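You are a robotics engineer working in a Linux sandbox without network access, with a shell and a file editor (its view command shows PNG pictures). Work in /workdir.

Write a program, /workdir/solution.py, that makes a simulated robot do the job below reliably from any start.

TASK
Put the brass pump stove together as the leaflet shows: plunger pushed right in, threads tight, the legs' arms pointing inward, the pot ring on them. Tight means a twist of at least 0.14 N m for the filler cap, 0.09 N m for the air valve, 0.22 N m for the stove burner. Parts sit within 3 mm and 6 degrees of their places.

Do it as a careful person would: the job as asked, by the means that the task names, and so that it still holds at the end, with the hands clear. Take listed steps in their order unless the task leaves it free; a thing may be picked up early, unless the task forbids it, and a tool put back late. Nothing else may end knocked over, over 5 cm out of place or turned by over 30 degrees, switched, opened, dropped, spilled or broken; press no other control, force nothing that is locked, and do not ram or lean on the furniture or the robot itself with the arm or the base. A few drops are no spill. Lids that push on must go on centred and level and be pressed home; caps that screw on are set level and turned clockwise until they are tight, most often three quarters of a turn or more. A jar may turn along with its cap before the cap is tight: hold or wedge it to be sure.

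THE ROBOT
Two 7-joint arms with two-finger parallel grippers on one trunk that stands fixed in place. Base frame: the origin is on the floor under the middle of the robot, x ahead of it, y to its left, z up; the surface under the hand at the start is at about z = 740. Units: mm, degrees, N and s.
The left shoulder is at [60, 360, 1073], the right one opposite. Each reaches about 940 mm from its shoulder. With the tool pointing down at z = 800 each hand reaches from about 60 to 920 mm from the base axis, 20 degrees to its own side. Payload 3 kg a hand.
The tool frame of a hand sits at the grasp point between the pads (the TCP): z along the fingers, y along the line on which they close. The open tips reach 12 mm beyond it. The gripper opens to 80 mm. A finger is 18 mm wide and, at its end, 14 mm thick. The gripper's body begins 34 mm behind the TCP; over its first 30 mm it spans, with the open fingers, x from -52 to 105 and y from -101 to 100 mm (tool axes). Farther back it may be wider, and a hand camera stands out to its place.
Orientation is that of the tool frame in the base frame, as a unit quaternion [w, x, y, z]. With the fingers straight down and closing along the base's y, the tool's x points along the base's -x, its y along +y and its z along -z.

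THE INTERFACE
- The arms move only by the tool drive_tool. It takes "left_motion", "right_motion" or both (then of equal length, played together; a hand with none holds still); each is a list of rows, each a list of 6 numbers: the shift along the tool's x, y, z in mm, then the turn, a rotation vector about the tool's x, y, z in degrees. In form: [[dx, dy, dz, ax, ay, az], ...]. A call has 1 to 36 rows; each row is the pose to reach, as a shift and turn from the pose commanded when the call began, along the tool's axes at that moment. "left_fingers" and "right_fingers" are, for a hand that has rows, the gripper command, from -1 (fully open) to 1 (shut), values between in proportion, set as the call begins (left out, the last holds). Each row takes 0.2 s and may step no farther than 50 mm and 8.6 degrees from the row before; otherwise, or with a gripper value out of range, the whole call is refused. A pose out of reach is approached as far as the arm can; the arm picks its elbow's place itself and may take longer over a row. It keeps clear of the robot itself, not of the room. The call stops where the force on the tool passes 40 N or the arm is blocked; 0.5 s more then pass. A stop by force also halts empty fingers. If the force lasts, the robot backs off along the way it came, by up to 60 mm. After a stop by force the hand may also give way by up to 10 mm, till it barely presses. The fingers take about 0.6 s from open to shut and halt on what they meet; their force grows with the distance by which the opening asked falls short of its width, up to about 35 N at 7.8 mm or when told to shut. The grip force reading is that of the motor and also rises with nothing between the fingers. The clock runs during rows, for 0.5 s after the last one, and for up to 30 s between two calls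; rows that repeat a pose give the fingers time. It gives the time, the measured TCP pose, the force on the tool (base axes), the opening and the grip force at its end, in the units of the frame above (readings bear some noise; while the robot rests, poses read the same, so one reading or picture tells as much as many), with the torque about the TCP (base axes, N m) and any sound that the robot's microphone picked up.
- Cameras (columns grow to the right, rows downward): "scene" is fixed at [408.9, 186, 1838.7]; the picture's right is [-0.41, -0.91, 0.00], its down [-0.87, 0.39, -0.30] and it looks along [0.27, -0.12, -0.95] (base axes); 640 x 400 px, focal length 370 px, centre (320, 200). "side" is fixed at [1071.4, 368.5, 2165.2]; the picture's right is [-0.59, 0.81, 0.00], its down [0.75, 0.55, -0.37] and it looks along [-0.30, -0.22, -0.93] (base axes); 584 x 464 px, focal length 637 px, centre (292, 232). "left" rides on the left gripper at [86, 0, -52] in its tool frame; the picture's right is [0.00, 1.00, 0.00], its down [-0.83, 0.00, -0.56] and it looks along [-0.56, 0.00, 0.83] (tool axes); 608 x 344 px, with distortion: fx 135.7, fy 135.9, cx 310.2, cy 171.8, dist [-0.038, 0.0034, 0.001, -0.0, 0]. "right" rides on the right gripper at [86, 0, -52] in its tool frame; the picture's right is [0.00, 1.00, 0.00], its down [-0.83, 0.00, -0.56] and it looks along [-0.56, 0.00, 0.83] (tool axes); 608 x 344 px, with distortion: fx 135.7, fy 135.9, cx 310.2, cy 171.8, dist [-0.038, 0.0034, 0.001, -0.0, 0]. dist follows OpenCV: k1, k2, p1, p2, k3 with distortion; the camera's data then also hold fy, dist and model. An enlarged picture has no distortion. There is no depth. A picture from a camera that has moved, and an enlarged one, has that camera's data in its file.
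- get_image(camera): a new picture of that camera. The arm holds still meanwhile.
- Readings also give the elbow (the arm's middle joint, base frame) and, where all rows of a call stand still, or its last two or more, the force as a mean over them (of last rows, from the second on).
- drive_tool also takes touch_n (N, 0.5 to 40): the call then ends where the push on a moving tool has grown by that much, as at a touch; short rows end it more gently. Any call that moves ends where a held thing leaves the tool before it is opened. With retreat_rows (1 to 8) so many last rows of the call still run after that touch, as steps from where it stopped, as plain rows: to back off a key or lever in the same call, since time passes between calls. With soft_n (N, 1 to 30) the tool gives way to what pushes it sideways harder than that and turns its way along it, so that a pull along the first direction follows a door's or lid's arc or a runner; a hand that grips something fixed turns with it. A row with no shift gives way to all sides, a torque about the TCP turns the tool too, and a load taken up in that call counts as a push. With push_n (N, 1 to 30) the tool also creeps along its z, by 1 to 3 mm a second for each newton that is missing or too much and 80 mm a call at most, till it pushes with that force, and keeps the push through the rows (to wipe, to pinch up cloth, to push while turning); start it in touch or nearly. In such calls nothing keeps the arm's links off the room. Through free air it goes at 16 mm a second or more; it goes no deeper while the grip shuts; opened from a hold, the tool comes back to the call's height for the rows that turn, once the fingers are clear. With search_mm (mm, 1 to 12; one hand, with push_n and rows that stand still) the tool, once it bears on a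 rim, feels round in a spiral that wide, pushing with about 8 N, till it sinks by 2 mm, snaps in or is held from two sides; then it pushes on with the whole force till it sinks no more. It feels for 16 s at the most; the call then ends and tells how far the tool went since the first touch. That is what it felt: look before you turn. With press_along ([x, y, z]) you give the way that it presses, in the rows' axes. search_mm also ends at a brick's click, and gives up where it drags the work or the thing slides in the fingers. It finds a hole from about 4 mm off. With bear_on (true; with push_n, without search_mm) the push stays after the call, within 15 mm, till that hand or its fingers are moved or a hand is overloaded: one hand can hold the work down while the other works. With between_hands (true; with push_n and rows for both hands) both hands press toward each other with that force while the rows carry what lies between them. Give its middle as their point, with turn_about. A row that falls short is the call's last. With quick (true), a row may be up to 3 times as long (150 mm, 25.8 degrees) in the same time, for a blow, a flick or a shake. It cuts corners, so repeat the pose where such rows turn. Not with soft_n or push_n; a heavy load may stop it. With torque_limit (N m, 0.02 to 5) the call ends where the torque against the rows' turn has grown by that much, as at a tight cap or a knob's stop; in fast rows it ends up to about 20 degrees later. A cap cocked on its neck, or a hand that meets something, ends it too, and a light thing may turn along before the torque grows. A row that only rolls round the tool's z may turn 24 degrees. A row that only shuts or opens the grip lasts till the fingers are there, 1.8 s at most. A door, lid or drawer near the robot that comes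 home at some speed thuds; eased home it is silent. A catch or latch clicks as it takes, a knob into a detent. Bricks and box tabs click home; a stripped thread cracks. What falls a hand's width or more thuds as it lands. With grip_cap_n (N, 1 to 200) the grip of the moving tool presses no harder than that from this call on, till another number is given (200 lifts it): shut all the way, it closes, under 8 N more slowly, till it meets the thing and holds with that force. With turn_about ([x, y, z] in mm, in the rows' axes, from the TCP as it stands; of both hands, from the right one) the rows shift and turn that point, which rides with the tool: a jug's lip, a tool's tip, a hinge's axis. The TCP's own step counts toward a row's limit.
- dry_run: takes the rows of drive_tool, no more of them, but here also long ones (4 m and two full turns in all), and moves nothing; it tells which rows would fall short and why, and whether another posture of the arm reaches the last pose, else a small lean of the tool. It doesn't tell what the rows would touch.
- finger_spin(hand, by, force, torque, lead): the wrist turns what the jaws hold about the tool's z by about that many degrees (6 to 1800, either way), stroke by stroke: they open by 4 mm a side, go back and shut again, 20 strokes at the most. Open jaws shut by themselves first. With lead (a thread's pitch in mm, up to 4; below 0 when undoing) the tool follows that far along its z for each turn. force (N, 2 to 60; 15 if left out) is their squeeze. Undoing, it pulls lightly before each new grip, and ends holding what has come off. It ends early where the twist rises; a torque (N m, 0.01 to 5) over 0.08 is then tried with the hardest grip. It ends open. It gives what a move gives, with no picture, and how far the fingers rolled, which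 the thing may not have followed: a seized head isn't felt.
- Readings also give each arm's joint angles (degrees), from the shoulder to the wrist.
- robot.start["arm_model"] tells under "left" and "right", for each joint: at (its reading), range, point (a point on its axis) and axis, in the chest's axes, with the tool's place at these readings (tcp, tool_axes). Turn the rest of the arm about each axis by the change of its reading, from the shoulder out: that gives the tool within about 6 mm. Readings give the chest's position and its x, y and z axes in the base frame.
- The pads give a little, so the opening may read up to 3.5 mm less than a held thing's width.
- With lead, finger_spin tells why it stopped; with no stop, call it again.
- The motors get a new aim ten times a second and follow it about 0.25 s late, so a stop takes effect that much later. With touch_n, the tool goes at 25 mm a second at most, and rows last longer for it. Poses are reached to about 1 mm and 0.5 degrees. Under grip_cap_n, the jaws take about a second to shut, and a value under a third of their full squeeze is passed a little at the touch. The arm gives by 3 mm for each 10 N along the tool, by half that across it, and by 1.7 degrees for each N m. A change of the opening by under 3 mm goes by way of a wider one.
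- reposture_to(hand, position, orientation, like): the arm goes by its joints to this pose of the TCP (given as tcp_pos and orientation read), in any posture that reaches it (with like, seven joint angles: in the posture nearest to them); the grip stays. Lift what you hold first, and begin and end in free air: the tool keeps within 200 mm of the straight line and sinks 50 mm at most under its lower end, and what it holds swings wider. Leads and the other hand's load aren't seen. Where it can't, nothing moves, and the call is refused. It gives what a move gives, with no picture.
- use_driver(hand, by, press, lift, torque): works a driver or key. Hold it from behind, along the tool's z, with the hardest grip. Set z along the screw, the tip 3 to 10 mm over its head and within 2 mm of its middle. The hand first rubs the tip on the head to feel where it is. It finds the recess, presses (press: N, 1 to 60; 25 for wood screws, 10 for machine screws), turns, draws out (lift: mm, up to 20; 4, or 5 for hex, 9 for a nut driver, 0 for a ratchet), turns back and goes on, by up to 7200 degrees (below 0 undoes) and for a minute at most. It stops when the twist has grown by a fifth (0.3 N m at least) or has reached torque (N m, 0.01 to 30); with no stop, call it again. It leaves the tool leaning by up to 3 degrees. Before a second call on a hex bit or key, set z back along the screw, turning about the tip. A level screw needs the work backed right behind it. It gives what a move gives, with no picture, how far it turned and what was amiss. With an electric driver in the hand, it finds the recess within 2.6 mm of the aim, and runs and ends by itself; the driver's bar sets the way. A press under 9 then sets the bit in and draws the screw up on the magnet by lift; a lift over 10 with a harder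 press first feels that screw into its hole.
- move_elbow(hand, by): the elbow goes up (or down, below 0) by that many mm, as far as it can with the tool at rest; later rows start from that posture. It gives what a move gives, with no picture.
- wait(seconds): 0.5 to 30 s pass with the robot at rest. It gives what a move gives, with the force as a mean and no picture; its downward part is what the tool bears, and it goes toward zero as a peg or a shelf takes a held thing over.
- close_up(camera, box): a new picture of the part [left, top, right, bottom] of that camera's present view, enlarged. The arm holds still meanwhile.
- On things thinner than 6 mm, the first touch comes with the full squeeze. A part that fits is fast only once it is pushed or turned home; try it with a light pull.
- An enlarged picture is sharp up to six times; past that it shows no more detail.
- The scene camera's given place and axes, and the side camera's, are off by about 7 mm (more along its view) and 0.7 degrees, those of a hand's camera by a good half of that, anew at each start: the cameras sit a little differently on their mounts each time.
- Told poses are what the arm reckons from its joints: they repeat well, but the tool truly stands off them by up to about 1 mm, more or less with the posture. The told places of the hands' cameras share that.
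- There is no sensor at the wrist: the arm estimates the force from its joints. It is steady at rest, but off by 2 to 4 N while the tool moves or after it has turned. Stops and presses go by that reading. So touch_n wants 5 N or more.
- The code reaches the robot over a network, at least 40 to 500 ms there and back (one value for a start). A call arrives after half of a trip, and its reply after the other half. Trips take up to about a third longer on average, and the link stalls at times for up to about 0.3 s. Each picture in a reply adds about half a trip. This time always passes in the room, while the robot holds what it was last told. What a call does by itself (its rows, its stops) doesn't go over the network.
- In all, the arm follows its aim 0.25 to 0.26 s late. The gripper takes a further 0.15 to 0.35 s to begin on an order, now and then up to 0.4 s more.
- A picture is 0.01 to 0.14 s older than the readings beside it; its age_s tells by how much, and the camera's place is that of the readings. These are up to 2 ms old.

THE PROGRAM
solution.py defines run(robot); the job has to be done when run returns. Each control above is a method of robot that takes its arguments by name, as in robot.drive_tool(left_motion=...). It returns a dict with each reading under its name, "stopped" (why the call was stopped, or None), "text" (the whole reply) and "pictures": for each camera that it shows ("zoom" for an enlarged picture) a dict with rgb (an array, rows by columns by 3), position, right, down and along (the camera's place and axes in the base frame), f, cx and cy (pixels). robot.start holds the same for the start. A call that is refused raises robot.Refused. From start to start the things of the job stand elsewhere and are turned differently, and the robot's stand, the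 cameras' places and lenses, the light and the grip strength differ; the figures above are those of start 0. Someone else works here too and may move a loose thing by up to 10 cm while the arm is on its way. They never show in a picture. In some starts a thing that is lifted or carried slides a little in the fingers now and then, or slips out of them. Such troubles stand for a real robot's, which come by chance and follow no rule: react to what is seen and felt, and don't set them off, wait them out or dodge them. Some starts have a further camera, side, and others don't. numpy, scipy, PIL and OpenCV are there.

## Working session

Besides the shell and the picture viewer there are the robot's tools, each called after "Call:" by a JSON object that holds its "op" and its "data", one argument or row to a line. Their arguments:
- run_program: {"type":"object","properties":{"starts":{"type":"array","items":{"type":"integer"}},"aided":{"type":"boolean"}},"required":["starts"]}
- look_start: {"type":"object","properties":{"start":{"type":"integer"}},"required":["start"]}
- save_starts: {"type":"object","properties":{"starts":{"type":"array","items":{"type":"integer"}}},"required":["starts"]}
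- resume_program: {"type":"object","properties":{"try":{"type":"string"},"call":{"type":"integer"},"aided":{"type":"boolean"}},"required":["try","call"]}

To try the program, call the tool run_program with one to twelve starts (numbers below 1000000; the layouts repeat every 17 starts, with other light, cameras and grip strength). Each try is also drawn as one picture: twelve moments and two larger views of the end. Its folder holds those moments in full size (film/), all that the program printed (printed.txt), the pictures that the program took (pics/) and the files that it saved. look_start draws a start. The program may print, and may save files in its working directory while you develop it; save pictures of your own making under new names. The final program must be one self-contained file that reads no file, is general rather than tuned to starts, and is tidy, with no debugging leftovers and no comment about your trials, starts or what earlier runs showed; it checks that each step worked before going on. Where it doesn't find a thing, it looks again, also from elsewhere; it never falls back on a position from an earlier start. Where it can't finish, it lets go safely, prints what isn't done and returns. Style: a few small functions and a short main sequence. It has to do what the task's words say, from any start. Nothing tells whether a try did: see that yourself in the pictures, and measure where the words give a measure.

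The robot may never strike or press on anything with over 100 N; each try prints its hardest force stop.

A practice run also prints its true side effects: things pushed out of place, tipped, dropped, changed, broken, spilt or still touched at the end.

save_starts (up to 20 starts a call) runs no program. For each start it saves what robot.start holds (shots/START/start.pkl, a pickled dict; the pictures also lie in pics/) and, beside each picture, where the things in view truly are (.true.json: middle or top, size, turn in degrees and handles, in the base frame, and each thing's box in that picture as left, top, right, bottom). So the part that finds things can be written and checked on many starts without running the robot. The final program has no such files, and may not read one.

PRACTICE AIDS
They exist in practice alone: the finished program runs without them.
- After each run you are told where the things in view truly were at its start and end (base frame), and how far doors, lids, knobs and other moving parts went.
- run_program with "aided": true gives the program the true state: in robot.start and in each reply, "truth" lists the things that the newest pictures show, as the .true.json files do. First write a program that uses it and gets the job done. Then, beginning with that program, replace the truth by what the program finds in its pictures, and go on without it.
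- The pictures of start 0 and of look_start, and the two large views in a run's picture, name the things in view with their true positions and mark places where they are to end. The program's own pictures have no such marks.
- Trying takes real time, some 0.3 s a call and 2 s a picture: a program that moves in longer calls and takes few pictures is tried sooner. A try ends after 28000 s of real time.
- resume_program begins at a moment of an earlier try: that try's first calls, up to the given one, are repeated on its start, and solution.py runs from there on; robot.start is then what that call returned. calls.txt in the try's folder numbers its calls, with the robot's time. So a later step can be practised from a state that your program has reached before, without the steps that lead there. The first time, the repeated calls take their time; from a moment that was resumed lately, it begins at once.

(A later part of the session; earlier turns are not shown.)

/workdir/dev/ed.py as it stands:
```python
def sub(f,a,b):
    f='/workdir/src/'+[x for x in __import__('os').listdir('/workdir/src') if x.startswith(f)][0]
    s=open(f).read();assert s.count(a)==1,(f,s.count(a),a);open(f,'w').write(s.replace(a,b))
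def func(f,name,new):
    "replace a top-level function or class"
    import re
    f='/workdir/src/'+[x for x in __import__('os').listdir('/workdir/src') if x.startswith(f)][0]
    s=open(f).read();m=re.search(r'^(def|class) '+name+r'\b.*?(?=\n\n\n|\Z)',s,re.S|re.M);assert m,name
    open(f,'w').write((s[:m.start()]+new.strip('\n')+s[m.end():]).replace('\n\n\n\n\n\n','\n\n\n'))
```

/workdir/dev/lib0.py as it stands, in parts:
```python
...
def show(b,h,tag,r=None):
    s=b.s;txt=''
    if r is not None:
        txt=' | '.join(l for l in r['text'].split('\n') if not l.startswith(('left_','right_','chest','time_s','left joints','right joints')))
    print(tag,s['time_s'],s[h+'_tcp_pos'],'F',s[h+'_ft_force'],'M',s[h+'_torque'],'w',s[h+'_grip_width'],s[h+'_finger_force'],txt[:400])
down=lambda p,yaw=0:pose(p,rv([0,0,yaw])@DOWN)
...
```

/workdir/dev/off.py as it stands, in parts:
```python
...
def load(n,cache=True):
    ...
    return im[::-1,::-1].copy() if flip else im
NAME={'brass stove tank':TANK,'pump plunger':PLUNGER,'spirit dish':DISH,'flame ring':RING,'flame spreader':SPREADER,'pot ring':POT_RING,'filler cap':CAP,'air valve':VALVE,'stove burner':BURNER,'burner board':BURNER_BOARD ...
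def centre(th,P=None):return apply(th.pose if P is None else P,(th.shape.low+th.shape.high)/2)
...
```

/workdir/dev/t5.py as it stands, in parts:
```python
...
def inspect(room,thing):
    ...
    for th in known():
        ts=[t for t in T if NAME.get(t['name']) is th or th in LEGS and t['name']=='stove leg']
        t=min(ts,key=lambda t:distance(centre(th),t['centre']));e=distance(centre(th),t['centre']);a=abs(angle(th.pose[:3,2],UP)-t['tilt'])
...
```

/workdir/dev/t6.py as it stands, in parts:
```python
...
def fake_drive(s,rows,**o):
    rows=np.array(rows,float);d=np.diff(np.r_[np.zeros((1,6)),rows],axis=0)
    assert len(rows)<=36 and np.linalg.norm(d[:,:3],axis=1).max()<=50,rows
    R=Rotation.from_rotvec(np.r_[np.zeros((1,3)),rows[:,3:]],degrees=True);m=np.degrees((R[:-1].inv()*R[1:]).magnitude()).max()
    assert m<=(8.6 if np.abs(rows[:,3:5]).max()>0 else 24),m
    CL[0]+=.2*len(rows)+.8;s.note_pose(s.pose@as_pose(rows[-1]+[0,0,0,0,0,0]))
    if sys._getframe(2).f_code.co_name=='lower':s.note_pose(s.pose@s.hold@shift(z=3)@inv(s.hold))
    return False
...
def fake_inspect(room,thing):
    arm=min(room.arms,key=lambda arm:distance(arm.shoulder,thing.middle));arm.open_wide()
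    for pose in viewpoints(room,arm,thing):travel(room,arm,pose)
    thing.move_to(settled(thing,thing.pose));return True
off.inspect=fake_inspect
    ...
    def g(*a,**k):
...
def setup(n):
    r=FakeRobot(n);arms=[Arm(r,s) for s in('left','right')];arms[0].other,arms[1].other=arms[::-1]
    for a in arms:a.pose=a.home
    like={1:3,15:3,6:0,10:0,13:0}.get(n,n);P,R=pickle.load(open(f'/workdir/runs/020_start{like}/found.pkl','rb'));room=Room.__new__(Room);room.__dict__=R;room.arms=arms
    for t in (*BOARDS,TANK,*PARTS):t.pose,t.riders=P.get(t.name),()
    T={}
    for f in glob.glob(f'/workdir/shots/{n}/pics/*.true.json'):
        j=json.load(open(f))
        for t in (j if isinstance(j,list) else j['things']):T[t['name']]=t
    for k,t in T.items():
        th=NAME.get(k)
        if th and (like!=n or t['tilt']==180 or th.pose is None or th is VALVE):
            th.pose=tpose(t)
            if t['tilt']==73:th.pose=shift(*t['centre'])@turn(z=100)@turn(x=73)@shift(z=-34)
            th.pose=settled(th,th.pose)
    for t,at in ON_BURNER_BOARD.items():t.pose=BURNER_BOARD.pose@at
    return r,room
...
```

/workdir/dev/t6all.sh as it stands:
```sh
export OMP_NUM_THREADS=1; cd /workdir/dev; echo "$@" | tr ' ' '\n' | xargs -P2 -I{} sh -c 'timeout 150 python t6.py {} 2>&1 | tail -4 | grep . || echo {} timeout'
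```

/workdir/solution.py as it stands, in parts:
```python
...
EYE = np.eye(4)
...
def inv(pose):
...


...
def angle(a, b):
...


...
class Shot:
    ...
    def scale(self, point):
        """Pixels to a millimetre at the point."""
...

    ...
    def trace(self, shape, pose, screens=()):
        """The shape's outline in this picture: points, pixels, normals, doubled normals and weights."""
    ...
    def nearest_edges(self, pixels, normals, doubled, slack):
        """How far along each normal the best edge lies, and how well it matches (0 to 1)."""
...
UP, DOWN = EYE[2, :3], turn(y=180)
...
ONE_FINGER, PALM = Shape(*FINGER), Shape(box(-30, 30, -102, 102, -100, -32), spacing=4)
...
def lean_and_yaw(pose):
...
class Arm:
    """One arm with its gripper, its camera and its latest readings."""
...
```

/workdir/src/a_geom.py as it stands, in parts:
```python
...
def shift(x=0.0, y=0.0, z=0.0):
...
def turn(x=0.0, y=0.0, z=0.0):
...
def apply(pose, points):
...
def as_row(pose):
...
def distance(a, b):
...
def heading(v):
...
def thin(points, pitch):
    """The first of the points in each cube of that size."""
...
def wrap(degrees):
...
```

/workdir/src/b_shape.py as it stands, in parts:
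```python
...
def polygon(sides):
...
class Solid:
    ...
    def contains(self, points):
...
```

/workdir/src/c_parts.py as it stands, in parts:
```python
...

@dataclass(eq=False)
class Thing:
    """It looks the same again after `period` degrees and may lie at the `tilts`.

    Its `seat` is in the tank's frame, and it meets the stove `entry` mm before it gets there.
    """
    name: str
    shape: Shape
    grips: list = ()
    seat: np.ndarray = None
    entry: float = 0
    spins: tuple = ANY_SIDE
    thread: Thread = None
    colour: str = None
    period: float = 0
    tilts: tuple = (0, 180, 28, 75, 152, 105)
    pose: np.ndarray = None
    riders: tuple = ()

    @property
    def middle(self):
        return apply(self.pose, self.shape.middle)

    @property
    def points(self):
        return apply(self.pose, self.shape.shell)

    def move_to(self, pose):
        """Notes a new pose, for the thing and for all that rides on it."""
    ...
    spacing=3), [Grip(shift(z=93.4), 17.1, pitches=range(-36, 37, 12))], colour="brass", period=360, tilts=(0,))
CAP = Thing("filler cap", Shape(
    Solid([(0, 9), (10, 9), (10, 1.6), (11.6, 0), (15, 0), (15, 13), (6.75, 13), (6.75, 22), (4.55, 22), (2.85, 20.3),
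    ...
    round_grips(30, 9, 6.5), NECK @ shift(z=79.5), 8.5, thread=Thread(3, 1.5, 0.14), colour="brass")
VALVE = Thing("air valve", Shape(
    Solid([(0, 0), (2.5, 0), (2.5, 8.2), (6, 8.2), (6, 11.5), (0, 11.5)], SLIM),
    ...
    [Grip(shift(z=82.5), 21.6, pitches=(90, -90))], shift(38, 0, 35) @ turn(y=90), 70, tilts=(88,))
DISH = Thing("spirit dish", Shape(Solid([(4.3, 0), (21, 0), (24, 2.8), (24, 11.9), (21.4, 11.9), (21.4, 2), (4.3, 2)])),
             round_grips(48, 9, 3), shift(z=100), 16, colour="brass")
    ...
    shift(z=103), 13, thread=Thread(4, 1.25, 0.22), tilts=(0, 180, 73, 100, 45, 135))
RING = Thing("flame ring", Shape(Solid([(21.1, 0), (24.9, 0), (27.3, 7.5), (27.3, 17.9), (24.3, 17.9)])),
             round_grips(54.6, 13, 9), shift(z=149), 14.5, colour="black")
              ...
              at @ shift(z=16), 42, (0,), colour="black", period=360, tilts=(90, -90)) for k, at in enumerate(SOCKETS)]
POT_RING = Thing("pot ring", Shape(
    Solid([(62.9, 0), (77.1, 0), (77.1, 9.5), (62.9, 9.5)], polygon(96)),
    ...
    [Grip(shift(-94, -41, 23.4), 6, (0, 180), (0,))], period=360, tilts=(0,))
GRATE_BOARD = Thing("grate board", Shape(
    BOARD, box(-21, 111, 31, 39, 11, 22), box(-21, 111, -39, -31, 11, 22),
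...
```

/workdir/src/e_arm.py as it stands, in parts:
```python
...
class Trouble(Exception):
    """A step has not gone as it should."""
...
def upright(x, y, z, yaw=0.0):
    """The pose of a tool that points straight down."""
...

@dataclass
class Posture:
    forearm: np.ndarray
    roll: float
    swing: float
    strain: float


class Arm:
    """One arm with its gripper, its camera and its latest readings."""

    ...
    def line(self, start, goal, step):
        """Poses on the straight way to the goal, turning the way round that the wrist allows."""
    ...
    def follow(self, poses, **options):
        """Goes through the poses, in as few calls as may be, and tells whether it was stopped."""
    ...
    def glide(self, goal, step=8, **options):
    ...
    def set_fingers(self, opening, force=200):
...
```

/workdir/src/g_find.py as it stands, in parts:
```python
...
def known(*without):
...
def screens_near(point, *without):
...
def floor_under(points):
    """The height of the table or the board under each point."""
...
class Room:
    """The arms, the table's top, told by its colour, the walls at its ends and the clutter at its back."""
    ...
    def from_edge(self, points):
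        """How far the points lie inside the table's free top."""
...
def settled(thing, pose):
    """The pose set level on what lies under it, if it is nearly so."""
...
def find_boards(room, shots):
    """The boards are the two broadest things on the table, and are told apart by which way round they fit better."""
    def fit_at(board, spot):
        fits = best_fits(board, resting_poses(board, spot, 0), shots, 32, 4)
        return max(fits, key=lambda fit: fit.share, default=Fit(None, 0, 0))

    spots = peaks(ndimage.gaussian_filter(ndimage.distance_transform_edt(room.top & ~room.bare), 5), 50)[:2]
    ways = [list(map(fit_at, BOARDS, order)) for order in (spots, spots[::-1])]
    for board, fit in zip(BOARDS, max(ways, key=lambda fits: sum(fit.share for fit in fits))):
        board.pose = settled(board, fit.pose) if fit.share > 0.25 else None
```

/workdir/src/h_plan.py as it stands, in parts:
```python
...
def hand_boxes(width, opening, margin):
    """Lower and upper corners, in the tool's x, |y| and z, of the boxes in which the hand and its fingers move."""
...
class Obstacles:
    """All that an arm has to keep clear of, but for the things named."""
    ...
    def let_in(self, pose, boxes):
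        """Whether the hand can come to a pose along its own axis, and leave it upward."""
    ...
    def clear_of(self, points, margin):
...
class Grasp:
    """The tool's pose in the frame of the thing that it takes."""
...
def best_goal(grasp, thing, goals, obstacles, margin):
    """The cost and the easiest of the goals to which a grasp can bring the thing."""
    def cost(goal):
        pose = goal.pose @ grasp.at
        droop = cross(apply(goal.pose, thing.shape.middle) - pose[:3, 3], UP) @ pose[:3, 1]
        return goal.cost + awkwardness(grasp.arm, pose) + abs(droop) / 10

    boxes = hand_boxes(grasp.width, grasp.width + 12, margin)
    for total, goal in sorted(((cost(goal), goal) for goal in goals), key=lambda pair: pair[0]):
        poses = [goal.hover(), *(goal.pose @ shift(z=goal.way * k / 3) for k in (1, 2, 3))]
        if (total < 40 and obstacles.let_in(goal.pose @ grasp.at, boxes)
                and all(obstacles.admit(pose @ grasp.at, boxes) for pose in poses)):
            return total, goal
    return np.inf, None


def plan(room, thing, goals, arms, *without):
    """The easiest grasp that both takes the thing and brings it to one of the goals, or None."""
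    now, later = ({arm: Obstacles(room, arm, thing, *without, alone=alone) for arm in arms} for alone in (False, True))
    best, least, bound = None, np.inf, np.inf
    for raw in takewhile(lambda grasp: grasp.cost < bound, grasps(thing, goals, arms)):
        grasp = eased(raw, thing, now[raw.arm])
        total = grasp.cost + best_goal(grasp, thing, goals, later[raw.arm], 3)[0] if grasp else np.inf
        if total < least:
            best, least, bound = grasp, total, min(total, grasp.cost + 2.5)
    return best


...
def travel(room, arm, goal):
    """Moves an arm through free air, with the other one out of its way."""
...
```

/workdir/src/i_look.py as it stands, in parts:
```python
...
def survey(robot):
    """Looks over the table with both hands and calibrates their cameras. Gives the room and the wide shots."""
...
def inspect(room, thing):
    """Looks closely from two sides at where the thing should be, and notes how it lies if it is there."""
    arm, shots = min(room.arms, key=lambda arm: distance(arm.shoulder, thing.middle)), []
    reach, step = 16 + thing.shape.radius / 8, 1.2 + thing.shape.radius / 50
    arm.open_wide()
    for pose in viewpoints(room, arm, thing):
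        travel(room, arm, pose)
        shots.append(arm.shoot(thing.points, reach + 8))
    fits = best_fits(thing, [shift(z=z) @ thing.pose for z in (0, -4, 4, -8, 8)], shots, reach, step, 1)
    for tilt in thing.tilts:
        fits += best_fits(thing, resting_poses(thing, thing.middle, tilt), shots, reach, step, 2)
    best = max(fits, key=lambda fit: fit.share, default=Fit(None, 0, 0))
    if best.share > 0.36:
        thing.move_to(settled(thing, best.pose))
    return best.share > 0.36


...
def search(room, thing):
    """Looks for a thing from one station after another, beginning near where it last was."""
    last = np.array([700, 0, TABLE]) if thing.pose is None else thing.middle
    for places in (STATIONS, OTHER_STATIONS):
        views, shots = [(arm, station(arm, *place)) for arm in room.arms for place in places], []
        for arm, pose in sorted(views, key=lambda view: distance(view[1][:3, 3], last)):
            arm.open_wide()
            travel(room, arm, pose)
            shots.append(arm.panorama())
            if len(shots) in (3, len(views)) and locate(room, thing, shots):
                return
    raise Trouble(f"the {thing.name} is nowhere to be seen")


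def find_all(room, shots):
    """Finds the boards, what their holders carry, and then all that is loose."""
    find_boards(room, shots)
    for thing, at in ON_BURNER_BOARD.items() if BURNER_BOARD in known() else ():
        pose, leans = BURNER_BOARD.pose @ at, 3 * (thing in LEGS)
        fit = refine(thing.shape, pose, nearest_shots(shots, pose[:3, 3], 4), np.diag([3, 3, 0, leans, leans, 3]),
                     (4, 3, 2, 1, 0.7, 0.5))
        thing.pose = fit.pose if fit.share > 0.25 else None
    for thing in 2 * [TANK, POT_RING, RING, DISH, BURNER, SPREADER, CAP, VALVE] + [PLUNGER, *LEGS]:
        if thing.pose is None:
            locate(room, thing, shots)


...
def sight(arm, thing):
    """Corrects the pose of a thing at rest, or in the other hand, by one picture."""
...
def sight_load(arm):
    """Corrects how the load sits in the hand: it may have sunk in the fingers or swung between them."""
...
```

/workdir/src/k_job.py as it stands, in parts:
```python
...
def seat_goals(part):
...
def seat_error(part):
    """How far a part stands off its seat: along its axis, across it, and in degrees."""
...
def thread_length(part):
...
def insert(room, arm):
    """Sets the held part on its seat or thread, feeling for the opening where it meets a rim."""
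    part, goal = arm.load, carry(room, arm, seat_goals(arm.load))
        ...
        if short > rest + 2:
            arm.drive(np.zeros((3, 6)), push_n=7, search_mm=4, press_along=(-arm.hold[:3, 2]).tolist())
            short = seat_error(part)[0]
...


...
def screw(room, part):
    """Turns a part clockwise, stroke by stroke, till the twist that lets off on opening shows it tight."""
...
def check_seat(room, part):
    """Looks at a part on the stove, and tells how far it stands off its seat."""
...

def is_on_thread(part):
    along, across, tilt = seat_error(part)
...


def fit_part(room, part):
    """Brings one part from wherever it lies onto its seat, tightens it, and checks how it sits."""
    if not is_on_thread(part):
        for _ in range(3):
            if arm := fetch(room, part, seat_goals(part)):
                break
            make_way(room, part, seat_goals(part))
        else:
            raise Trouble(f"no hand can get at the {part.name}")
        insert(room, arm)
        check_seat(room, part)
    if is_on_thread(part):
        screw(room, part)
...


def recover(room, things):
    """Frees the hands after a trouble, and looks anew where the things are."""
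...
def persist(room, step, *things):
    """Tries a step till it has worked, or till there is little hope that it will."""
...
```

```bash
cd /workdir; cat > src/j_handle.py <<'EOF'
# ---------------------------------------------------------------- handling


def holder(room, thing):
    return next((arm for arm in room.arms if arm.load is thing), None)


def take(room, thing, grasp):
    """Brings the hand to the thing, looks once more, and shuts the fingers on it."""
    arm, planned, thing.in_doubt = grasp.arm, thing.middle, True
    arm.set_fingers(grasp.opening)
    travel(room, arm, thing.pose @ grasp.at @ shift(z=-STAND_OFF))
    sight(arm, thing)
    if distance(thing.middle, planned) > 4 and thing is not arm.other.load:
        raise Trouble(f"the {thing.name} has moved")
    pose = thing.pose @ grasp.at
    near = pose @ shift(z=-28)
    arm.follow(arm.line(arm.pose, near, 5) + arm.line(near, pose, 4), touch_n=14)
    if distance(arm.pose[:3, 3], pose[:3, 3]) > 3:
        raise Trouble(f"the fingers met something beside the {thing.name}")
    arm.set_fingers(0)
    if abs(arm.width - grasp.width) > min(3.5, grasp.width / 2):
        arm.set_fingers(grasp.opening)
        raise Trouble(f"the fingers missed the {thing.name}")
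    if thing is arm.other.load:
        let_go(arm.other)
    arm.load, arm.hold, arm.held_width = thing, inv(arm.pose) @ thing.pose @ turn(z=grasp.skew), arm.width


def pick_up(room, thing, grasp):
    take(room, thing, grasp)
    if grasp.arm.glide(shift(z=STAND_OFF) @ grasp.arm.pose, 6):
        raise Trouble(f"the {thing.name} does not come free")


def let_go(arm):
    arm.load = None
    arm.set_fingers(arm.width + 12)
    arm.glide(arm.pose @ shift(z=-STAND_OFF))


def easiest(room, arm, goals):
    """The easiest of the goals for the load as it is held, or None."""
    grasp = Grasp(arm, inv(arm.hold), arm.width, 0)
    return best_goal(grasp, arm.load, goals, Obstacles(room, arm, arm.load), 0)[1]


def carry(room, arm, goals):
    """Brings the load over the easiest of the goals, and tells which that is."""
    if not (goal := easiest(room, arm, goals)):
        raise Trouble(f"the {arm.load.name} cannot be brought anywhere as it is held")
    travel(room, arm, goal.hover() @ inv(arm.hold))
    return goal


def lower(arm, goal, depth, touch=7):
    """Moves the load toward the goal till it touches. Tells how many mm it stays short of it."""
    near, end = (goal.short_by(way) @ inv(arm.hold) for way in (goal.way, depth))
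    arm.glide(near, 5, touch_n=15)
    arm.follow([near, near] + arm.line(near, end, 1.5), touch_n=touch)
    return (inv(goal.pose) @ arm.load.pose)[:3, 3] @ goal.axis


def set_down(room, arm, goals):
    thing, goal = arm.load, carry(room, arm, goals)
    if thing is not TANK:
        sight_load(arm)
    lower(arm, goal, -4, 15 if thing is TANK else 6)
    let_go(arm)
    refind(room, thing)


def widened(points, by):
    return (thin(points, 20)[:, None] + by * np.c_[polygon(8), np.zeros(8)]).reshape(-1, 3)


def stove_zone(pose):
    """Points all over the room that the work on a tank at that pose needs."""
    return widened(apply(pose, np.r_[TANK.shape.shell, np.outer(range(120, 281, 20), [1, 0, 0])]), 45)


def free_spots(room, thing, shunned):
    """For each arm a few level, roomy spots away from the shunned points, with their costs."""
    spots, radius = CELLS[::4, ::4].reshape(-1, 3), thing.shape.radius
    floors = np.array([floor_under(spots + [*(radius + 10) * side, 0]) for side in polygon(12)])
    points = np.concatenate([shunned, *(other.points for other in known(thing, *BOARDS)),
                             *(board.points[board.points[:, 2] > TABLE + 14] for board in known(TANK, *PARTS))])
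    space = np.minimum(cKDTree(points[:, :2]).query(spots[:, :2])[0] - 20, room.from_edge(spots) - 10) - radius
    for arm in room.arms:
        far = (distance(spots[:, :2], arm.shoulder[:2]) - 700).clip(0)
        cost = 60 / space.clip(1, 60) + (far / 50) ** 2 + distance(spots, thing.middle) / 200
        cost[(space < 5) | (np.ptp(floors, axis=0) > 0)] = np.inf
        yield from (([*spots[k, :2], floors[0, k]], cost[k]) for k in np.argsort(cost)[:24:8] if cost[k] < 30)


def free_goals(room, thing, shunned, cost=0):
    """Goals on free spots, with the thing stood upright or else left as it lies."""
    stances = [(EYE, 0)] * (0 in thing.tilts) + [(turn(*as_row(thing.pose)[3:]), 9)] * int(thing.pose[2, 2] < 0.7)
    return [Goal(shift(*spot - lowest * UP) @ turn(z=spin) @ lying, 6, cost + more + own, lying[2, :3])
            for spot, own in free_spots(room, thing, shunned) for stance, more in stances
            for lying in [stance @ shift(*-thing.shape.middle)]
            for lowest in [apply(lying, thing.shape.skin)[:, 2].min()] for spin in range(0, 360, 45)]


MEETINGS = [Goal(shift(x, 0, TABLE + z) @ turn(x=side) @ turn(z=spin), 0, 12 + z / 100 - x / 100)
            for x, z, side, spin in product((640, 590), (270, 340), (90, -90), ANY_SIDE)]


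def fetch(room, thing, goals):
    """Gives an arm that holds the thing so that it can reach one of the goals.

    Where no single grasp will do, the thing is first set down in a better place or passed to the other hand.
    """
    for _ in range(7):
        arm, meetings = holder(room, thing), MEETINGS * int(thing.pose[2, 2] < -0.2)
        spots = free_goals(room, thing, stove_zone(TANK.pose), 30 if thing in (VALVE, PLUNGER, *LEGS) else 8)
        if not arm:
            options = goals + meetings + spots * (thing in loose_parts())
            grasp = plan(room, thing, options)
            pick_up(room, thing, grasp) if grasp else make_way(room, thing, options)
        elif (goal := easiest(room, arm, goals + meetings + spots)) in goals:
            return arm
        elif goal in meetings and carry(room, arm, [goal]) and (grasp := plan(room, thing, goals)):
            pick_up(room, thing, grasp)
        else:
            set_down(room, arm, spots)
    raise Trouble(f"no hand can get a good hold of the {thing.name}")


def move(room, thing, goals):
    set_down(room, fetch(room, thing, goals), goals)


def on_board(board):
    return [part for part in known(TANK, *TANK.riders, *BOARDS) if part.points[:, 2].min() > TABLE + 8
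            and BOARD.contains(apply(inv(board.pose), [part.middle]) * [1, 1, 0] + UP)[0]]


def drag_board(room, pose):
    """Slides the burner board to a pose by the plunger's empty cradle."""
    board = BURNER_BOARD
    board.riders = on_board(board)
    if not (grasp := plan(room, board, [Goal(pose, 0)])):
        raise Trouble("the burner board cannot be taken hold of")
    take(room, board, grasp)
    grasp.arm.glide(pose @ inv(grasp.arm.hold), 4, touch_n=20)
    let_go(grasp.arm)
    refind(room, board)
    board.riders = ()


def board_aside(room, thing, goals):
    """The nearest free pose of the burner board at which it leaves room to take the thing, or None."""
    board, home = BURNER_BOARD, BURNER_BOARD.pose
    board.riders = on_board(board)
    others = cKDTree(np.concatenate([other.points for other in known(board, *board.riders)]))
    slack, found = min(others.query(board.points)[0].min() - 4, 10), []
    for way in sorted(product(range(-60, 1, 30), range(-180, 181, 30), [0]), key=np.linalg.norm)[1:]:
        swept = np.concatenate([board.points + share * np.array(way) for share in (0.3, 0.6, 1)])
        if len(found) < 3 and others.query(swept)[0].min() > slack and room.from_edge(swept).min() > 10:
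            board.move_to(shift(*way) @ home)
            if grasp := plan(room, thing, goals):
                found.append((grasp.cost, board.pose))
            board.move_to(home)
    board.riders = ()
    return min(found, key=lambda pair: pair[0], default=(0, None))[1]


def make_way(room, thing, goals):
    """Moves aside what keeps the hands from the thing or from its place."""
    wanted = np.r_[thing.points, apply(goals[0].hover(), thing.shape.shell)]
    gaps = {other: distance(wanted, other.middle).min() - other.shape.radius
            for other in known(thing, TANK, *TANK.riders, PLUNGER, *LEGS, *BOARDS)}
    for other in sorted(gaps, key=gaps.get):
        if gaps[other] < 130 and plan(room, thing, goals, other):
            return move(room, other, free_goals(room, other, np.r_[widened(wanted, 60), stove_zone(TANK.pose)]))
    pose = board_aside(room, thing, goals) if PLUNGER in TANK.riders else None
    if pose is None:
        raise Trouble(f"no hand can get at the {thing.name}")
    drag_board(room, pose)


# ---------------------------------------------------------------- a good place for the tank


def loose_parts():
    return known(TANK, *TANK.riders, PLUNGER, POT_RING, *LEGS, *BOARDS)


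def in_the_way(pose):
    """The loose parts that a tank at that pose would stand on or hem in, the tallest first."""
    def near(part, along_tube, gap):
        return distance(part.points[:, :2], apply(pose, (along_tube, 0, 0))[:2]).min() < gap

    return sorted((part for part in loose_parts() if near(part, 0, 112 if part.pose[2, 2] > 0.99 else 135)
                   or near(part, 100, 35) or part is BURNER and near(part, 160, 110)), key=lambda part: -part.middle[2])


def tank_cost(room, pose):
    """How awkward the job is with the tank at a pose."""
    left, right = (arm.shoulder[:2] for arm in room.arms)
    sockets = apply(pose, [at[:3, 3] for at in SOCKETS])
    far = np.array([distance(apply(pose, NECK[:3, 3])[:2], left) - 700, *distance(pose[:2, 3], [left, right]) - 720,
                    distance(sockets[:, :2], right).max() - 755, apply(pose, (200, 0, 0))[1] - 40,
                    600 - distance(apply(pose, (200, 0, 0))[:2], right)])
    return ((far.clip(0) / 45) ** 2).sum() + (wrap(heading(pose[:3, 0]) + 105) / 45) ** 4


def tank_goals(room, stuck):
    """Goals at the best place for the tank, the best first; none if it is best left alone."""
    fixed = Obstacles(room, room.arms[1], TANK, *TANK.riders, *loose_parts(), alone=True)

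    def stands_free(pose):
        points = apply(pose, TANK.shape.shell)
        return room.from_edge(points).min() > 15 and fixed.clear_of(points, 14)

    def cost(pose):
        clearing = sum(30 if part in stuck else 6 if part is VALVE or part.pose[2, 2] < 0.5 else 2.5
                       for part in in_the_way(pose))
        return tank_cost(room, pose) + clearing + 2 * (pose is not TANK.pose)

    poses = [shift(x, y, TABLE) @ turn(z=yaw)
             for x, y, yaw in product(range(640, 841, 20), range(-120, 141, 20), range(-180, -29, 15))]
    for pose in sorted(poses + [TANK.pose] * (not holder(room, TANK)), key=cost):
        pushes = (pose @ upright(x, 0, 43, 180) for x in (120, 160, 200))
        if (pose is TANK.pose or stands_free(pose)) and all(fixed.let_in(p, hand_boxes(20, 34, 10)) for p in pushes):
            return [Goal(pose @ turn(z=yaw), 8, abs(yaw) / 40) for yaw in sorted(range(-180, 180, 15), key=abs)
                    if pose is not TANK.pose and stands_free(pose @ turn(z=yaw))]
    raise Trouble("there is no place to work on the tank")


def place_tank(room, tank):
    """Stands the tank where both hands can work on it, having moved aside what lies there."""
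    stuck = []
    for _ in range(4):
        if not (goals := tank_goals(room, stuck)):
            return
        for part in in_the_way(goals[0].pose):
            spots = free_goals(room, part, stove_zone(goals[0].pose))
            move(room, part, spots) if plan(room, part, spots) else stuck.append(part)
        if not in_the_way(goals[0].pose):
            direct = holder(room, tank) or plan(room, tank, goals[:1])
            move(room, tank, goals[:1] if direct else [goal for goal in goals if not in_the_way(goal.pose)])
            stuck = []


EOF
cat > /tmp/e5.py <<'EOF'
import sys;sys.path.insert(0,'/workdir/dev')
from ed import *
sub('c','''    riders: tuple = ()
''','''    riders: tuple = ()
    in_doubt: bool = True
''')
sub('h','''@dataclass
class Goal:
    """A pose for a thing, to be come at from `way` mm back along its own axis."""
    pose: np.ndarray
    way: float = 6
    cost: float = 0

    def hover(self):
        return shift(z=25) @ self.pose @ shift(z=self.way) if self.way else self.pose
''','''@dataclass(eq=False)
class Goal:
    """A pose for a thing, to be come at from `way` mm back along an axis of its own."""
    pose: np.ndarray
    way: float = 6
    cost: float = 0
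    axis: tuple = (0, 0, 1)

    def short_by(self, way):
        return self.pose @ shift(*np.multiply(way, self.axis))

    def hover(self):
        return shift(z=25) @ self.short_by(self.way) if self.way else self.pose
''')
sub('h','goal.pose @ shift(z=goal.way * k / 3)','goal.short_by(goal.way * k / 3)')
sub('h','if (total < 40 and','if (total < 60 and')
sub('h','''def plan(room, thing, goals, arms, *without):
    """The easiest grasp that both takes the thing and brings it to one of the goals, or None."""
''','''def plan(room, thing, goals, *without):
    """The easiest grasp by a free hand that both takes the thing and brings it to one of the goals, or None."""
    arms = [arm for arm in room.arms if not arm.load]
''')
sub('i','''    arm, shots = min(room.arms, key=lambda arm: distance(arm.shoulder, thing.middle)), []''','''    arm, shots = min(room.arms, key=lambda arm: (bool(arm.load), distance(arm.shoulder, thing.middle))), []''')
sub('i','''    if best.share > 0.36:
        thing.move_to(settled(thing, best.pose))
    return best.share > 0.36''','''    thing.in_doubt = best.share < 0.36
    if not thing.in_doubt:
        thing.move_to(settled(thing, best.pose))
    return not thing.in_doubt''')
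sub('i','for arm in room.arms for place in places], []','for arm in room.arms if not arm.load for place in places], []')
sub('i','''                return
    raise Trouble(f"the {thing.name} is nowhere to be seen")
''','''                return
    raise Trouble(f"the {thing.name} is nowhere to be seen")


def refind(room, thing):
    if thing.pose is None or not inspect(room, thing):
        search(room, thing)
''')
sub('i','''        thing.pose = fit.pose if fit.share > 0.25 else None
''','''        thing.pose, thing.in_doubt = (fit.pose, False) if fit.share > 0.25 else (None, True)
''')
sub('g','''        board.pose = settled(board, fit.pose) if fit.share > 0.25 else None''','''        board.pose, board.in_doubt = (settled(board, fit.pose), False) if fit.share > 0.25 else (None, True)''')
func('k','fit_part','''def fit_part(room, part):
    """Brings one part from wherever it lies onto its seat, tightens it, and checks how it sits."""
    if holder(room, part) or not is_near_seat(part):
        insert(room, fetch(room, part, seat_goals(part)))
        check_seat(room, part)
    if part.thread and is_near_seat(part):
        screw(room, part)
        check_seat(room, part)
    along, across, degrees = seat_error(part)
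    if np.hypot(along, across) > 2.5 or degrees > 6:
        raise Trouble(f"the {part.name} sits {np.hypot(along, across):.1f} mm and {degrees:.0f} degrees off its place")
    TANK.riders, part.in_doubt = (*TANK.riders, part), False''')
func('k','is_on_thread','''def is_near_seat(part):
    """Whether a part is on its seat, or on the thread that leads there."""
    along, across, degrees = seat_error(part)
    return np.hypot(max(abs(along) - thread_length(part), 0), across) < 2.5 and degrees < (12 if part.thread else 6)''')
func('k','recover','''def recover(room, thing):
    """Gets the hands clear after a trouble, and rid of all but the thing in hand."""
    for arm in sorted(room.arms, key=lambda arm: bool(arm.load)):
        if arm.load in (None, *BOARDS) and distance(arm.pose[:3, 3], arm.home[:3, 3]) > 20:
            let_go(arm)
        elif arm.load is thing:
            travel(room, arm, arm.home)
        elif arm.load:
            set_down(room, arm, free_goals(room, arm.load, stove_zone(TANK.pose)))
    TANK.in_doubt = thing.in_doubt = True''')
func('k','persist','''def persist(room, step, thing):
    """Tries a step on a thing till it has worked, or till there is little hope that it will."""
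    for attempt in range(5):
        try:
            if attempt:
                recover(room, thing)
            for other in (TANK, thing, *known()):
                if other.in_doubt and not holder(room, other):
                    refind(room, other)
            step(room, thing)
            return True
        except (Trouble, room.arms[0].robot.Refused) as trouble:
            print(f"Trouble: {trouble}.")
    return False''')
func('k','run','''def restore_board(room, board):
    if distance(board.pose[:3, 3], room.board_home[:3, 3]) > 15:
        drag_board(room, room.board_home)


def assemble(room):
    if not TANK.riders:
        persist(room, place_tank, TANK)
    for part in PARTS[len(TANK.riders):]:
        done = persist(room, fit_part, part)
        persist(room, restore_board, BURNER_BOARD)
        if not done:
            break
    for arm in room.arms:
        travel(room, arm, arm.home)


def run(robot):
    room, shots = survey(robot)
    find_all(room, shots)
    del shots
    room.board_home = BURNER_BOARD.pose
    assemble(room)
''')
EOF
python /tmp/e5.py; cd dev; sed -i 's/^    for t,at in ON_BURNER_BOARD.items():t.pose=BURNER_BOARD.pose@at/&\n    for t in known():t.in_doubt=False/; s/thing.move_to(settled(thing,thing.pose));return True/thing.in_doubt=False;&/; s/s.note_pose(s.pose@s.hold@shift(z=3)@inv(s.hold))/s.note_pose(s.pose@s.hold@shift(*3*np.array(sys._getframe(2).f_locals["goal"].axis))@inv(s.hold))/' t6.py t5.py;  sh t6all.sh 2 5 9 11 12 13 14 15
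```

```text
5 cpu36 sim840 burn:L^42>^30(656,508,-90) spre:R>(704,-468,-45) tank:L^35>^35(660,-20,-45) tank:L>(660,-20,-90) cap:L valv:L plun:R dish:L^8>^24 burn:L ring:R spre:R 1:R^7>^5 2:R^7>^5 3:R^7>^5 pot:L>
2 cpu62 sim900 burn:R>(736,-484,-45) tank:L^12>^11(660,-20,-90) cap:L pot:L>(752,492,90) valv:L^29>^30 plun:R dish:L burn:R ring:R boar:R (755,-401) spre:R^23>^23(784,-244,-45) spre:R boar:R (755,-311) 1:R^7>^5 2:R^7>^5 3:R^13>^12 pot:L>
11 cpu37 sim550 tank:L>(660,20,-90) cap:L^4>^5 valv:L^29>^29 plun:R dish:L burn:R^5>^6 ring:R TROUBLE no hand can get at the flame spreader
9 cpu76 sim722 dish:L>(768,444,45) tank:R^23>^23(660,-20,-90) cap:L valv:L plun:R dish:L burn:R^13>^59 ring:R spre:R>^90>(719,-467,-36) spre:R>^89>(736,-500,-35) spre:R>^90>(735,-499,-81) spre:R TROUBLE no hand can get a good hold of the flame spreader
13 cpu22 sim761 burn:R^15>^15(661,-531,-170) tank:L^11>^11(660,-20,-90) cap:L valv:L plun:R dish:L burn:R^36>^35 ring:R spre:R^5>^6 1:R^7>^6 2:R^7>^6 3:R^7>^5 pot:L>
14 cpu20 sim408 tank:L>(660,0,-90) cap:L^7>^24 valv:L plun:R dish:L TROUBLE the burner board cannot be taken hold of
12 cpu65 sim809 burn:L>^90 burn:R^89>(640,-532,45) dish:L>(640,540,180) tank:R>(660,-20,-90) cap:L valv:L plun:R dish:L burn:R ring:R spre:R 1:R^7>^6 2:R^7>^5 3:R^7>^5 pot:L^8>
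15 cpu36 sim565 cap:L>(704,316,45) tank:L^11>^11(680,60,-75) cap:L valv:L plun:R dish:L burn:L ring:R TROUBLE no hand can get at the flame spreader
```

```bash
cd /workdir; ls runs/020_start0/pics | head -8; head -8 runs/020_start0/calls.txt | cut -c1-150; df -h /workdir | tail -1; du -sh runs; python - <<'EOF'
import pickle
L=pickle.load(open('/workdir/runs/020_start0/log.pkl','rb'))
print([t for p in L for t in (p.get('truth') or [])][:2])
EOF
cat dev/lib0.py | head -40
```

```text
000_left.json
000_left.png
000_right.json
000_right.png
000_scene.json
000_scene.png
000_side.json
000_side.png
1 1.6 s drive_tool
2 3.1 s drive_tool
3 3.4 s close_up
4 3.7 s close_up
5 4.1 s close_up
6 4.4 s close_up
7 5.0 s close_up
8 6.6 s drive_tool
/dev/vda        252G  3.0G   79G   4% /
1.6G	runs
[{'name': 'brass stove tank', 'centre': [867.0, 7.0, 798.0], 'size': [205.0, 175.0, 116.0], 'yaw': -66.0, 'tilt': 0, 'foot_top_z': [740.0, 856.0]}, {'name': 'pump plunger', 'centre': [651.0, -306.0, 773.0], 'size': [22.0, 22.0, 91.0], 'yaw': -180.0, 'tilt': 90, 'foot_top_z': [761.0, 785.0]}]
import numpy as np, pickle, time, cv2
from scipy.spatial.transform import Rotation as Rot
def unit(v): v=np.asarray(v,float); return v/np.linalg.norm(v)
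def pose(p=(0,0,0),R=np.eye(3)):
    T=np.eye(4);T[:3,:3]=R;T[:3,3]=p;return T
def rv(v): return Rot.from_rotvec(v,degrees=True).as_matrix()
DOWN=np.diag([-1.,1,-1])
CAM=pose([86.7,0,-52.5],np.array([[0,1,0],[-.827,0,-.5622],[-.5622,0,.827]]).T)
class B:
    def __init__(s,robot):
        s.r=robot;s.s=dict(robot.start);s.log=[];s.t0=time.time()
    def call(s,name,**k):
        r=getattr(s.r,name)(**k)
        s.s.update({a:b for a,b in r.items()})
        return r
    def T(s,h):
        q=s.s[h+'_orientation'];return pose(s.s[h+'_tcp_pos'],Rot.from_quat([*q[1:],q[0]]).as_matrix())
    def move(s,h,T,step=40,f=None,**k):
        for it in range(5):
            D=np.linalg.inv(s.T(h))@T
            v=np.r_[D[:3,3],Rot.from_matrix(D[:3,:3]).as_rotvec(degrees=True)]
            n=int(max(np.linalg.norm(v[:3])/step,np.linalg.norm(v[3:])/8))+1
            rows=[(v*(i+1)/n).tolist() for i in range(min(n,36))]
            if f is not None:k[h+'_fingers']=f
            r=s.call('drive_tool',**{h+'_motion':rows},**k)
            if n<=36 or r['stopped']:break
        D=np.linalg.inv(s.T(h))@T
        if r['stopped'] or np.linalg.norm(D[:3,3])>2: print('move',h,T[:3,3].round(),r['stopped'],D[:3,3].round(1))
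        return r
    def grip(s,h,w,**k):
        return s.call('drive_tool',**{h+'_motion':[[0]*6],h+'_fingers':1-w/40},**k)
    def zoom(s,cam,box,tag=''):
        r=s.r.close_up(camera=cam,box=[int(b) for b in box]);p=dict(r['pictures']['zoom'])
        p.update(tag=tag,cam=cam,box=box,state={k:v for k,v in s.s.items() if k not in('pictures','text','truth')},truth=r.get('truth'))
        s.log.append(p);return p
    def look(s,h,P,size,tag=''):
        C=s.T(h)@CAM;q=np.linalg.inv(C)@[*P,1];x=q[:2]/q[2];r2=x@x
        u=x*(1-.038*r2+.0034*r2*r2)*135.8+[310.2,171.8]
        hh=max(135.8*size/2/np.linalg.norm(q[:3]),28.7);w=hh*608/344
        hh=min(hh,170);w=hh*608/344;u=np.clip(u,[w,hh],[608-w,344-hh])
```

```bash
cd /workdir; cat > dev/harness.py <<'EOF'


# ======== dev harness
import pickle, time, sys, traceback, builtins
np.set_printoptions(suppress=True, linewidth=200, precision=1)
cv2.setNumThreads(1)
ALL = (*BOARDS, TANK, *PARTS)
TN = dict(zip(ALL, ['burner board', 'grate board', 'brass stove tank', 'filler cap', 'air valve', 'pump plunger', 'spirit dish', 'stove burner', 'flame ring', 'flame spreader'] + 3 * ['stove leg'] + ['pot ring']))
G = globals()
class Proxy:
    def __init__(s, robot, n):
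        s.r, s.start, s.Refused, s.n, s.truth, s.last = robot, robot.start, robot.Refused, n, [], robot.start
    def __getattr__(s, name):
        def call(**k):
            s.n += 1
            r = getattr(s.r, name)(**k)
            if name == 'close_up': s.truth = r.get('truth') or []
            else:
                s.last = r
                if r.get('stopped'): log('   stop', r['stopped'][:75])
                if 'search_mm' in k: log('   search', r['text'][:300].replace('\n', ' '))
                for l in r['text'].split('\n'):
                    if any(w in l for w in ('sound', 'thud', 'click', 'crack', 'heard')): log('   SOUND', l[:100])
            return r
        return call
def log(*a):
    with open('log.txt', 'a') as f: builtins.print('#%d %ds' % (P.n, P.last.get('time_s', 0)), *a, file=f)
def print(*a):
    log('!!', *a); builtins.print(*a)
def err(th):
    ts = [t for t in P.truth if t['name'] == TN[th]]
    if not ts or th.pose is None: return ''
    c = apply(th.pose, (th.shape.low + th.shape.high) / 2 * ([0, 0, 1] if th is TANK else 1) + ([-0.0, 0, 0] if th is TANK else 0))
    t = min(ts, key=lambda t: distance(c, t['centre']))
    yaw = ' yaw%.1f' % ((heading(th.pose[:3, 0]) - t['yaw'] + th.period / 2) % th.period - th.period / 2) if th.period and th not in BOARDS else ''
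    return 'ERR%s tilt %.0f/%d%s' % (c - t['centre'], angle(th.pose[:3, 2], UP), t['tilt'], yaw)
def overlay(shot, th, pose):
    im = (255 * (shot.rgb / 255) ** .7).astype('u1')
    pts, px, n, d, w = shot.trace(th.shape, pose, screens_near(apply(pose, th.shape.middle), th))
    if len(px):
        _, m = shot.nearest_edges(px, n, d, max(.9, .4 * shot.scale(apply(pose, th.shape.middle))))
        for (x, y), q in zip(px.round().astype(int), m): im[y, x] = (0, 255, 0) if q > .4 else (255, 0, 255)
    return im[..., ::-1]
def keep(tag, th, shots, before, **more):
    cv2.imwrite('v%04d.jpg' % P.n, np.vstack([overlay(s, th, th.pose) for s in shots]), [1, 90])
    pickle.dump(dict(tag=tag, name=th.name, before=before, after=th.pose, poses=[t.pose for t in ALL], truth=P.truth, **more,
                     shots=[(cv2.imencode('.png', s.rgb)[1], s.focal, s.centre, s.pose, [(sh is PALM, p) for sh, p in s.screens]) for s in shots]), open('s%04d.pkl' % P.n, 'wb'))
def hook(name, owner=None):
    def deco(g):
        f = getattr(owner, name) if owner else G[name]
        h = lambda *a, **k: g(f, *a, **k)
        setattr(owner, name, h) if owner else G.__setitem__(name, h)
    return deco
FITS, SHOTS = [], []
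@hook('refine')
def _(f, *a, **k):
    r = f(*a, **k); FITS.append(r.share); return r
@hook('shoot', Arm)
def _(f, *a, **k):
    r = f(*a, **k); SHOTS[:] = SHOTS[-1:] + [r]; return r
@hook('track')
def _(f, th, shot, *a):
    before, who = th.pose, sys._getframe(2).f_code.co_name; FITS.clear()
    try: return f(th, shot, *a)
    finally:
        log('  ', who, th.name, 'sh', '/'.join('%.2f' % x for x in FITS), 'd', th.middle - apply(before, th.shape.middle), as_row(th.pose @ inv(before))[3:], err(th)); keep(who, th, [shot], before, args=a)
@hook('inspect')
def _(f, room, th):
    before = th.pose; FITS.clear(); r = f(room, th)
    log('  inspect', th.name, r, 'sh', '/'.join('%.2f' % x for x in sorted(FITS)[::-1][:3]), th.middle, 'tilt%.0f yaw%.0f' % (angle(th.pose[:3, 2], UP), heading(th.pose[:3, 0])), 'd%.0f' % distance(th.middle, apply(before, th.shape.middle)), err(th)); keep('inspect', th, SHOTS, before); return r
@hook('take')
def _(f, room, th, g):
    log(' take', th.name, g.arm.side, lean_and_yaw(th.pose @ g.at), 'at', g.at[:3, 3], 'open%.0f cost%.1f' % (g.opening, g.cost)); f(room, th, g); log('   width', g.arm.width)
@hook('lower')
def _(f, arm, *a, **k):
    r = f(arm, *a, **k); log('   lower short %.1f' % r, lean_and_yaw(arm.pose), 'F', P.last[arm.side + '_ft_force']); return r
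@hook('check_seat')
def _(f, room, th):
    r = f(room, th); log('   seat', np.array(r)); return r
@hook('set_fingers', Arm)
def _(f, arm, *a, **k):
    t, w = arm.twist, arm.width; r = f(arm, *a, **k); fr = sys._getframe(2)
    if 'turned' in fr.f_locals and a[0] > 0: log('   turned %.0f twist %.2f w %.1f' % (fr.f_locals['turned'], t - arm.twist, w))
    return r
@hook('persist')
def _(f, room, step, th):
    if step is not restore_board: log('STEP', step.__name__, th.name, 'cpu%d real%d' % (time.process_time(), time.time() - T0)); save(room)
    if STOP == th.name and step is fit_part: raise SystemExit
    return f(room, step, th)
def save(room):
    idx = lambda t: ALL.index(t) if t else None
    pickle.dump(dict(things=[(t.pose, [idx(r) for r in t.riders], t.in_doubt) for t in ALL], room={k: v for k, v in room.__dict__.items() if k != 'arms'},
                     arms=[dict({k: v for k, v in a.__dict__.items() if k not in ('robot', 'other')}, load=idx(a.load)) for a in room.arms]), open('ck%d.pkl' % P.n, 'wb'))
def restore(path):
    d = pickle.load(open(path, 'rb')); room = Room.__new__(Room); room.__dict__ = d['room']; room.arms = [Arm.__new__(Arm), Arm.__new__(Arm)]
    for t, (p, r, q) in zip(ALL, d['things']): t.pose, t.riders, t.in_doubt = p, tuple(ALL[i] for i in r), q
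    for a, o, s in zip(room.arms, room.arms[::-1], d['arms']):
        a.__dict__ = dict(s, robot=P, other=o, load=None if s['load'] is None else ALL[s['load']])
    return room
@hook('run')
def _(f, robot):
    global P, T0
    T0 = time.time(); P = Proxy(robot, RESUME[1] if RESUME else 0)
    try:
        if RESUME: assemble(restore('/workdir/runs/%s/ck%d.pkl' % RESUME))
        else: f(P)
    except SystemExit: pass
    except Exception: print(traceback.format_exc()[-900:])
    log('END cpu%d real%d' % (time.process_time(), time.time() - T0))
EOF
cat > dev/build.py <<'EOF'
# build.py [final] | [stop=NAME] [resume=RUN:CALL]
import sys,glob
o=dict(a.split('=') for a in sys.argv[1:] if '=' in a)
s=''.join(open(f).read() for f in sorted(glob.glob('/workdir/src/*.py'))).rstrip('\n')+'\n'
if 'final' not in sys.argv:
    r=o.get('resume');s+='\nSTOP=%r\nRESUME=%r\n'%(o.get('stop'),r and (r.split(':')[0],int(r.split(':')[1])))+open('/workdir/dev/harness.py').read()
compile(s,'s','exec');open('/workdir/solution.py','w').write(s)
EOF
python dev/build.py
```

```text
(no output)
```

Call:
{"op": "run_program", "data": {
  "starts": [6,1],
  "aided": true
}}

```text
start 6: the program ran to its end; ended at 322 s after 153 calls; force stops 0; side effects: ps filler is still touched; picture: runs/021_start6/film.png
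truly, at the start (base frame, mm): brass stove tank middle [815.0, 9.0, 798.0], turned -138.0 degrees; pump plunger middle [651.0, -327.0, 773.0], turned 178.0 degrees; spirit dish middle [673.0, 205.0, 758.0], turned -90.0 degrees; flame ring middle [731.0, -324.0, 761.0], turned -92.0 degrees; flame spreader middle [698.0, -428.0, 760.0], turned 115.0 degrees; stove leg middle [826.0, -307.0, 838.0], turned -2.0 degrees; stove leg middle [824.0, -367.0, 838.0], turned -2.0 degrees; stove leg middle [822.0, -427.0, 838.0], turned -2.0 degrees; pot ring middle [810.0, 280.0, 768.0], turned -90.0 degrees; filler cap middle [646.0, 119.0, 751.0], turned -104.0 degrees; air valve middle [600.0, 223.0, 754.0], turned -157.0 degrees; stove burner middle [586.0, -20.0, 774.0], turned 0.0 degrees; grate board middle [765.0, 280.0, 752.0], turned -90.0 degrees; burner board middle [746.0, -325.0, 761.0], turned -92.0 degrees
truly, at the end (base frame, mm): brass stove tank middle [720.0, -25.0, 798.0], turned -88.0 degrees; pump plunger middle [651.0, -327.0, 773.0], turned 178.0 degrees; spirit dish middle [673.0, 205.0, 758.0], turned -90.0 degrees; flame ring middle [731.0, -324.0, 761.0], turned -92.0 degrees; flame spreader middle [698.0, -428.0, 760.0], turned 115.0 degrees; stove leg middle [826.0, -307.0, 838.0], turned -2.0 degrees; stove leg middle [824.0, -367.0, 838.0], turned -2.0 degrees; stove leg middle [822.0, -427.0, 838.0], turned -2.0 degrees; pot ring middle [810.0, 280.0, 768.0], turned -90.0 degrees; filler cap middle [398.0, 319.0, 1079.0], turned -59.0 degrees; air valve middle [600.0, 223.0, 754.0], turned -157.0 degrees; stove burner middle [586.0, -20.0, 774.0], turned 0.0 degrees
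Trouble: the tank is not where it was thought to be.
Trouble: the tank is not where it was thought to be.
Trouble: the tank is not where it was thought to be.
Trouble: the tank is not where it was thought to be.
Trouble: the tank is not where it was thought to be.

start 1: the program ran to its end; ended at 637 s after 368 calls; force stops 0; side effects: ps pump is still touched; picture: runs/021_start1/film.png
truly, at the start (base frame, mm): brass stove tank middle [776.0, 99.0, 798.0], turned -108.0 degrees; pump plunger middle [661.0, -214.0, 773.0], turned -173.0 degrees; spirit dish middle [645.0, 367.0, 758.0], turned 142.0 degrees; flame ring middle [742.0, -172.0, 761.0], turned 92.0 degrees; flame spreader middle [827.0, -113.0, 760.0], turned -28.0 degrees; stove leg middle [831.0, -168.0, 838.0], turned 7.0 degrees; stove leg middle [838.0, -228.0, 838.0], turned 7.0 degrees; stove leg middle [845.0, -288.0, 838.0], turned 7.0 degrees; pot ring middle [777.0, 392.0, 768.0], turned -99.0 degrees; filler cap middle [572.0, 357.0, 751.0], turned 50.0 degrees; air valve middle [754.0, 504.0, 766.0], turned -10.0 degrees; stove burner middle [644.0, -312.0, 786.0], turned 111.0 degrees; burner board middle [754.0, -198.0, 761.0], turned -83.0 degrees; grate board middle [732.0, 399.0, 752.0], turned -99.0 degrees
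truly, at the end (base frame, mm): brass stove tank middle [659.0, 54.0, 798.0], turned -92.0 degrees; pump plunger middle [436.0, -319.0, 1071.0], turned 87.0 degrees; spirit dish middle [645.0, 367.0, 758.0], turned 142.0 degrees; flame ring middle [742.0, -172.0, 761.0], turned 92.0 degrees; flame spreader middle [827.0, -113.0, 760.0], turned -28.0 degrees; stove leg middle [831.0, -168.0, 838.0], turned 7.0 degrees; stove leg middle [838.0, -228.0, 838.0], turned 7.0 degrees; stove leg middle [845.0, -288.0, 838.0], turned 7.0 degrees; pot ring middle [777.0, 392.0, 768.0], turned -99.0 degrees; filler cap middle [611.0, 89.0, 830.0], turned 19.0 degrees; air valve middle [611.0, 89.0, 849.0], turned 149.0 degrees; stove burner middle [752.0, -420.0, 774.0], turned 67.0 degrees
Trouble: the air valve sits 2.9 mm and 0 degrees off its place.
Trouble: the air valve sits 2.9 mm and 0 degrees off its place.
Trouble: the tank is not where it was thought to be.
Trouble: the tank is not where it was thought to be.
Trouble: the tank is not where it was thought to be.
Trouble: the tank is not where it was thought to be.
Trouble: the tank is not where it was thought to be.
```

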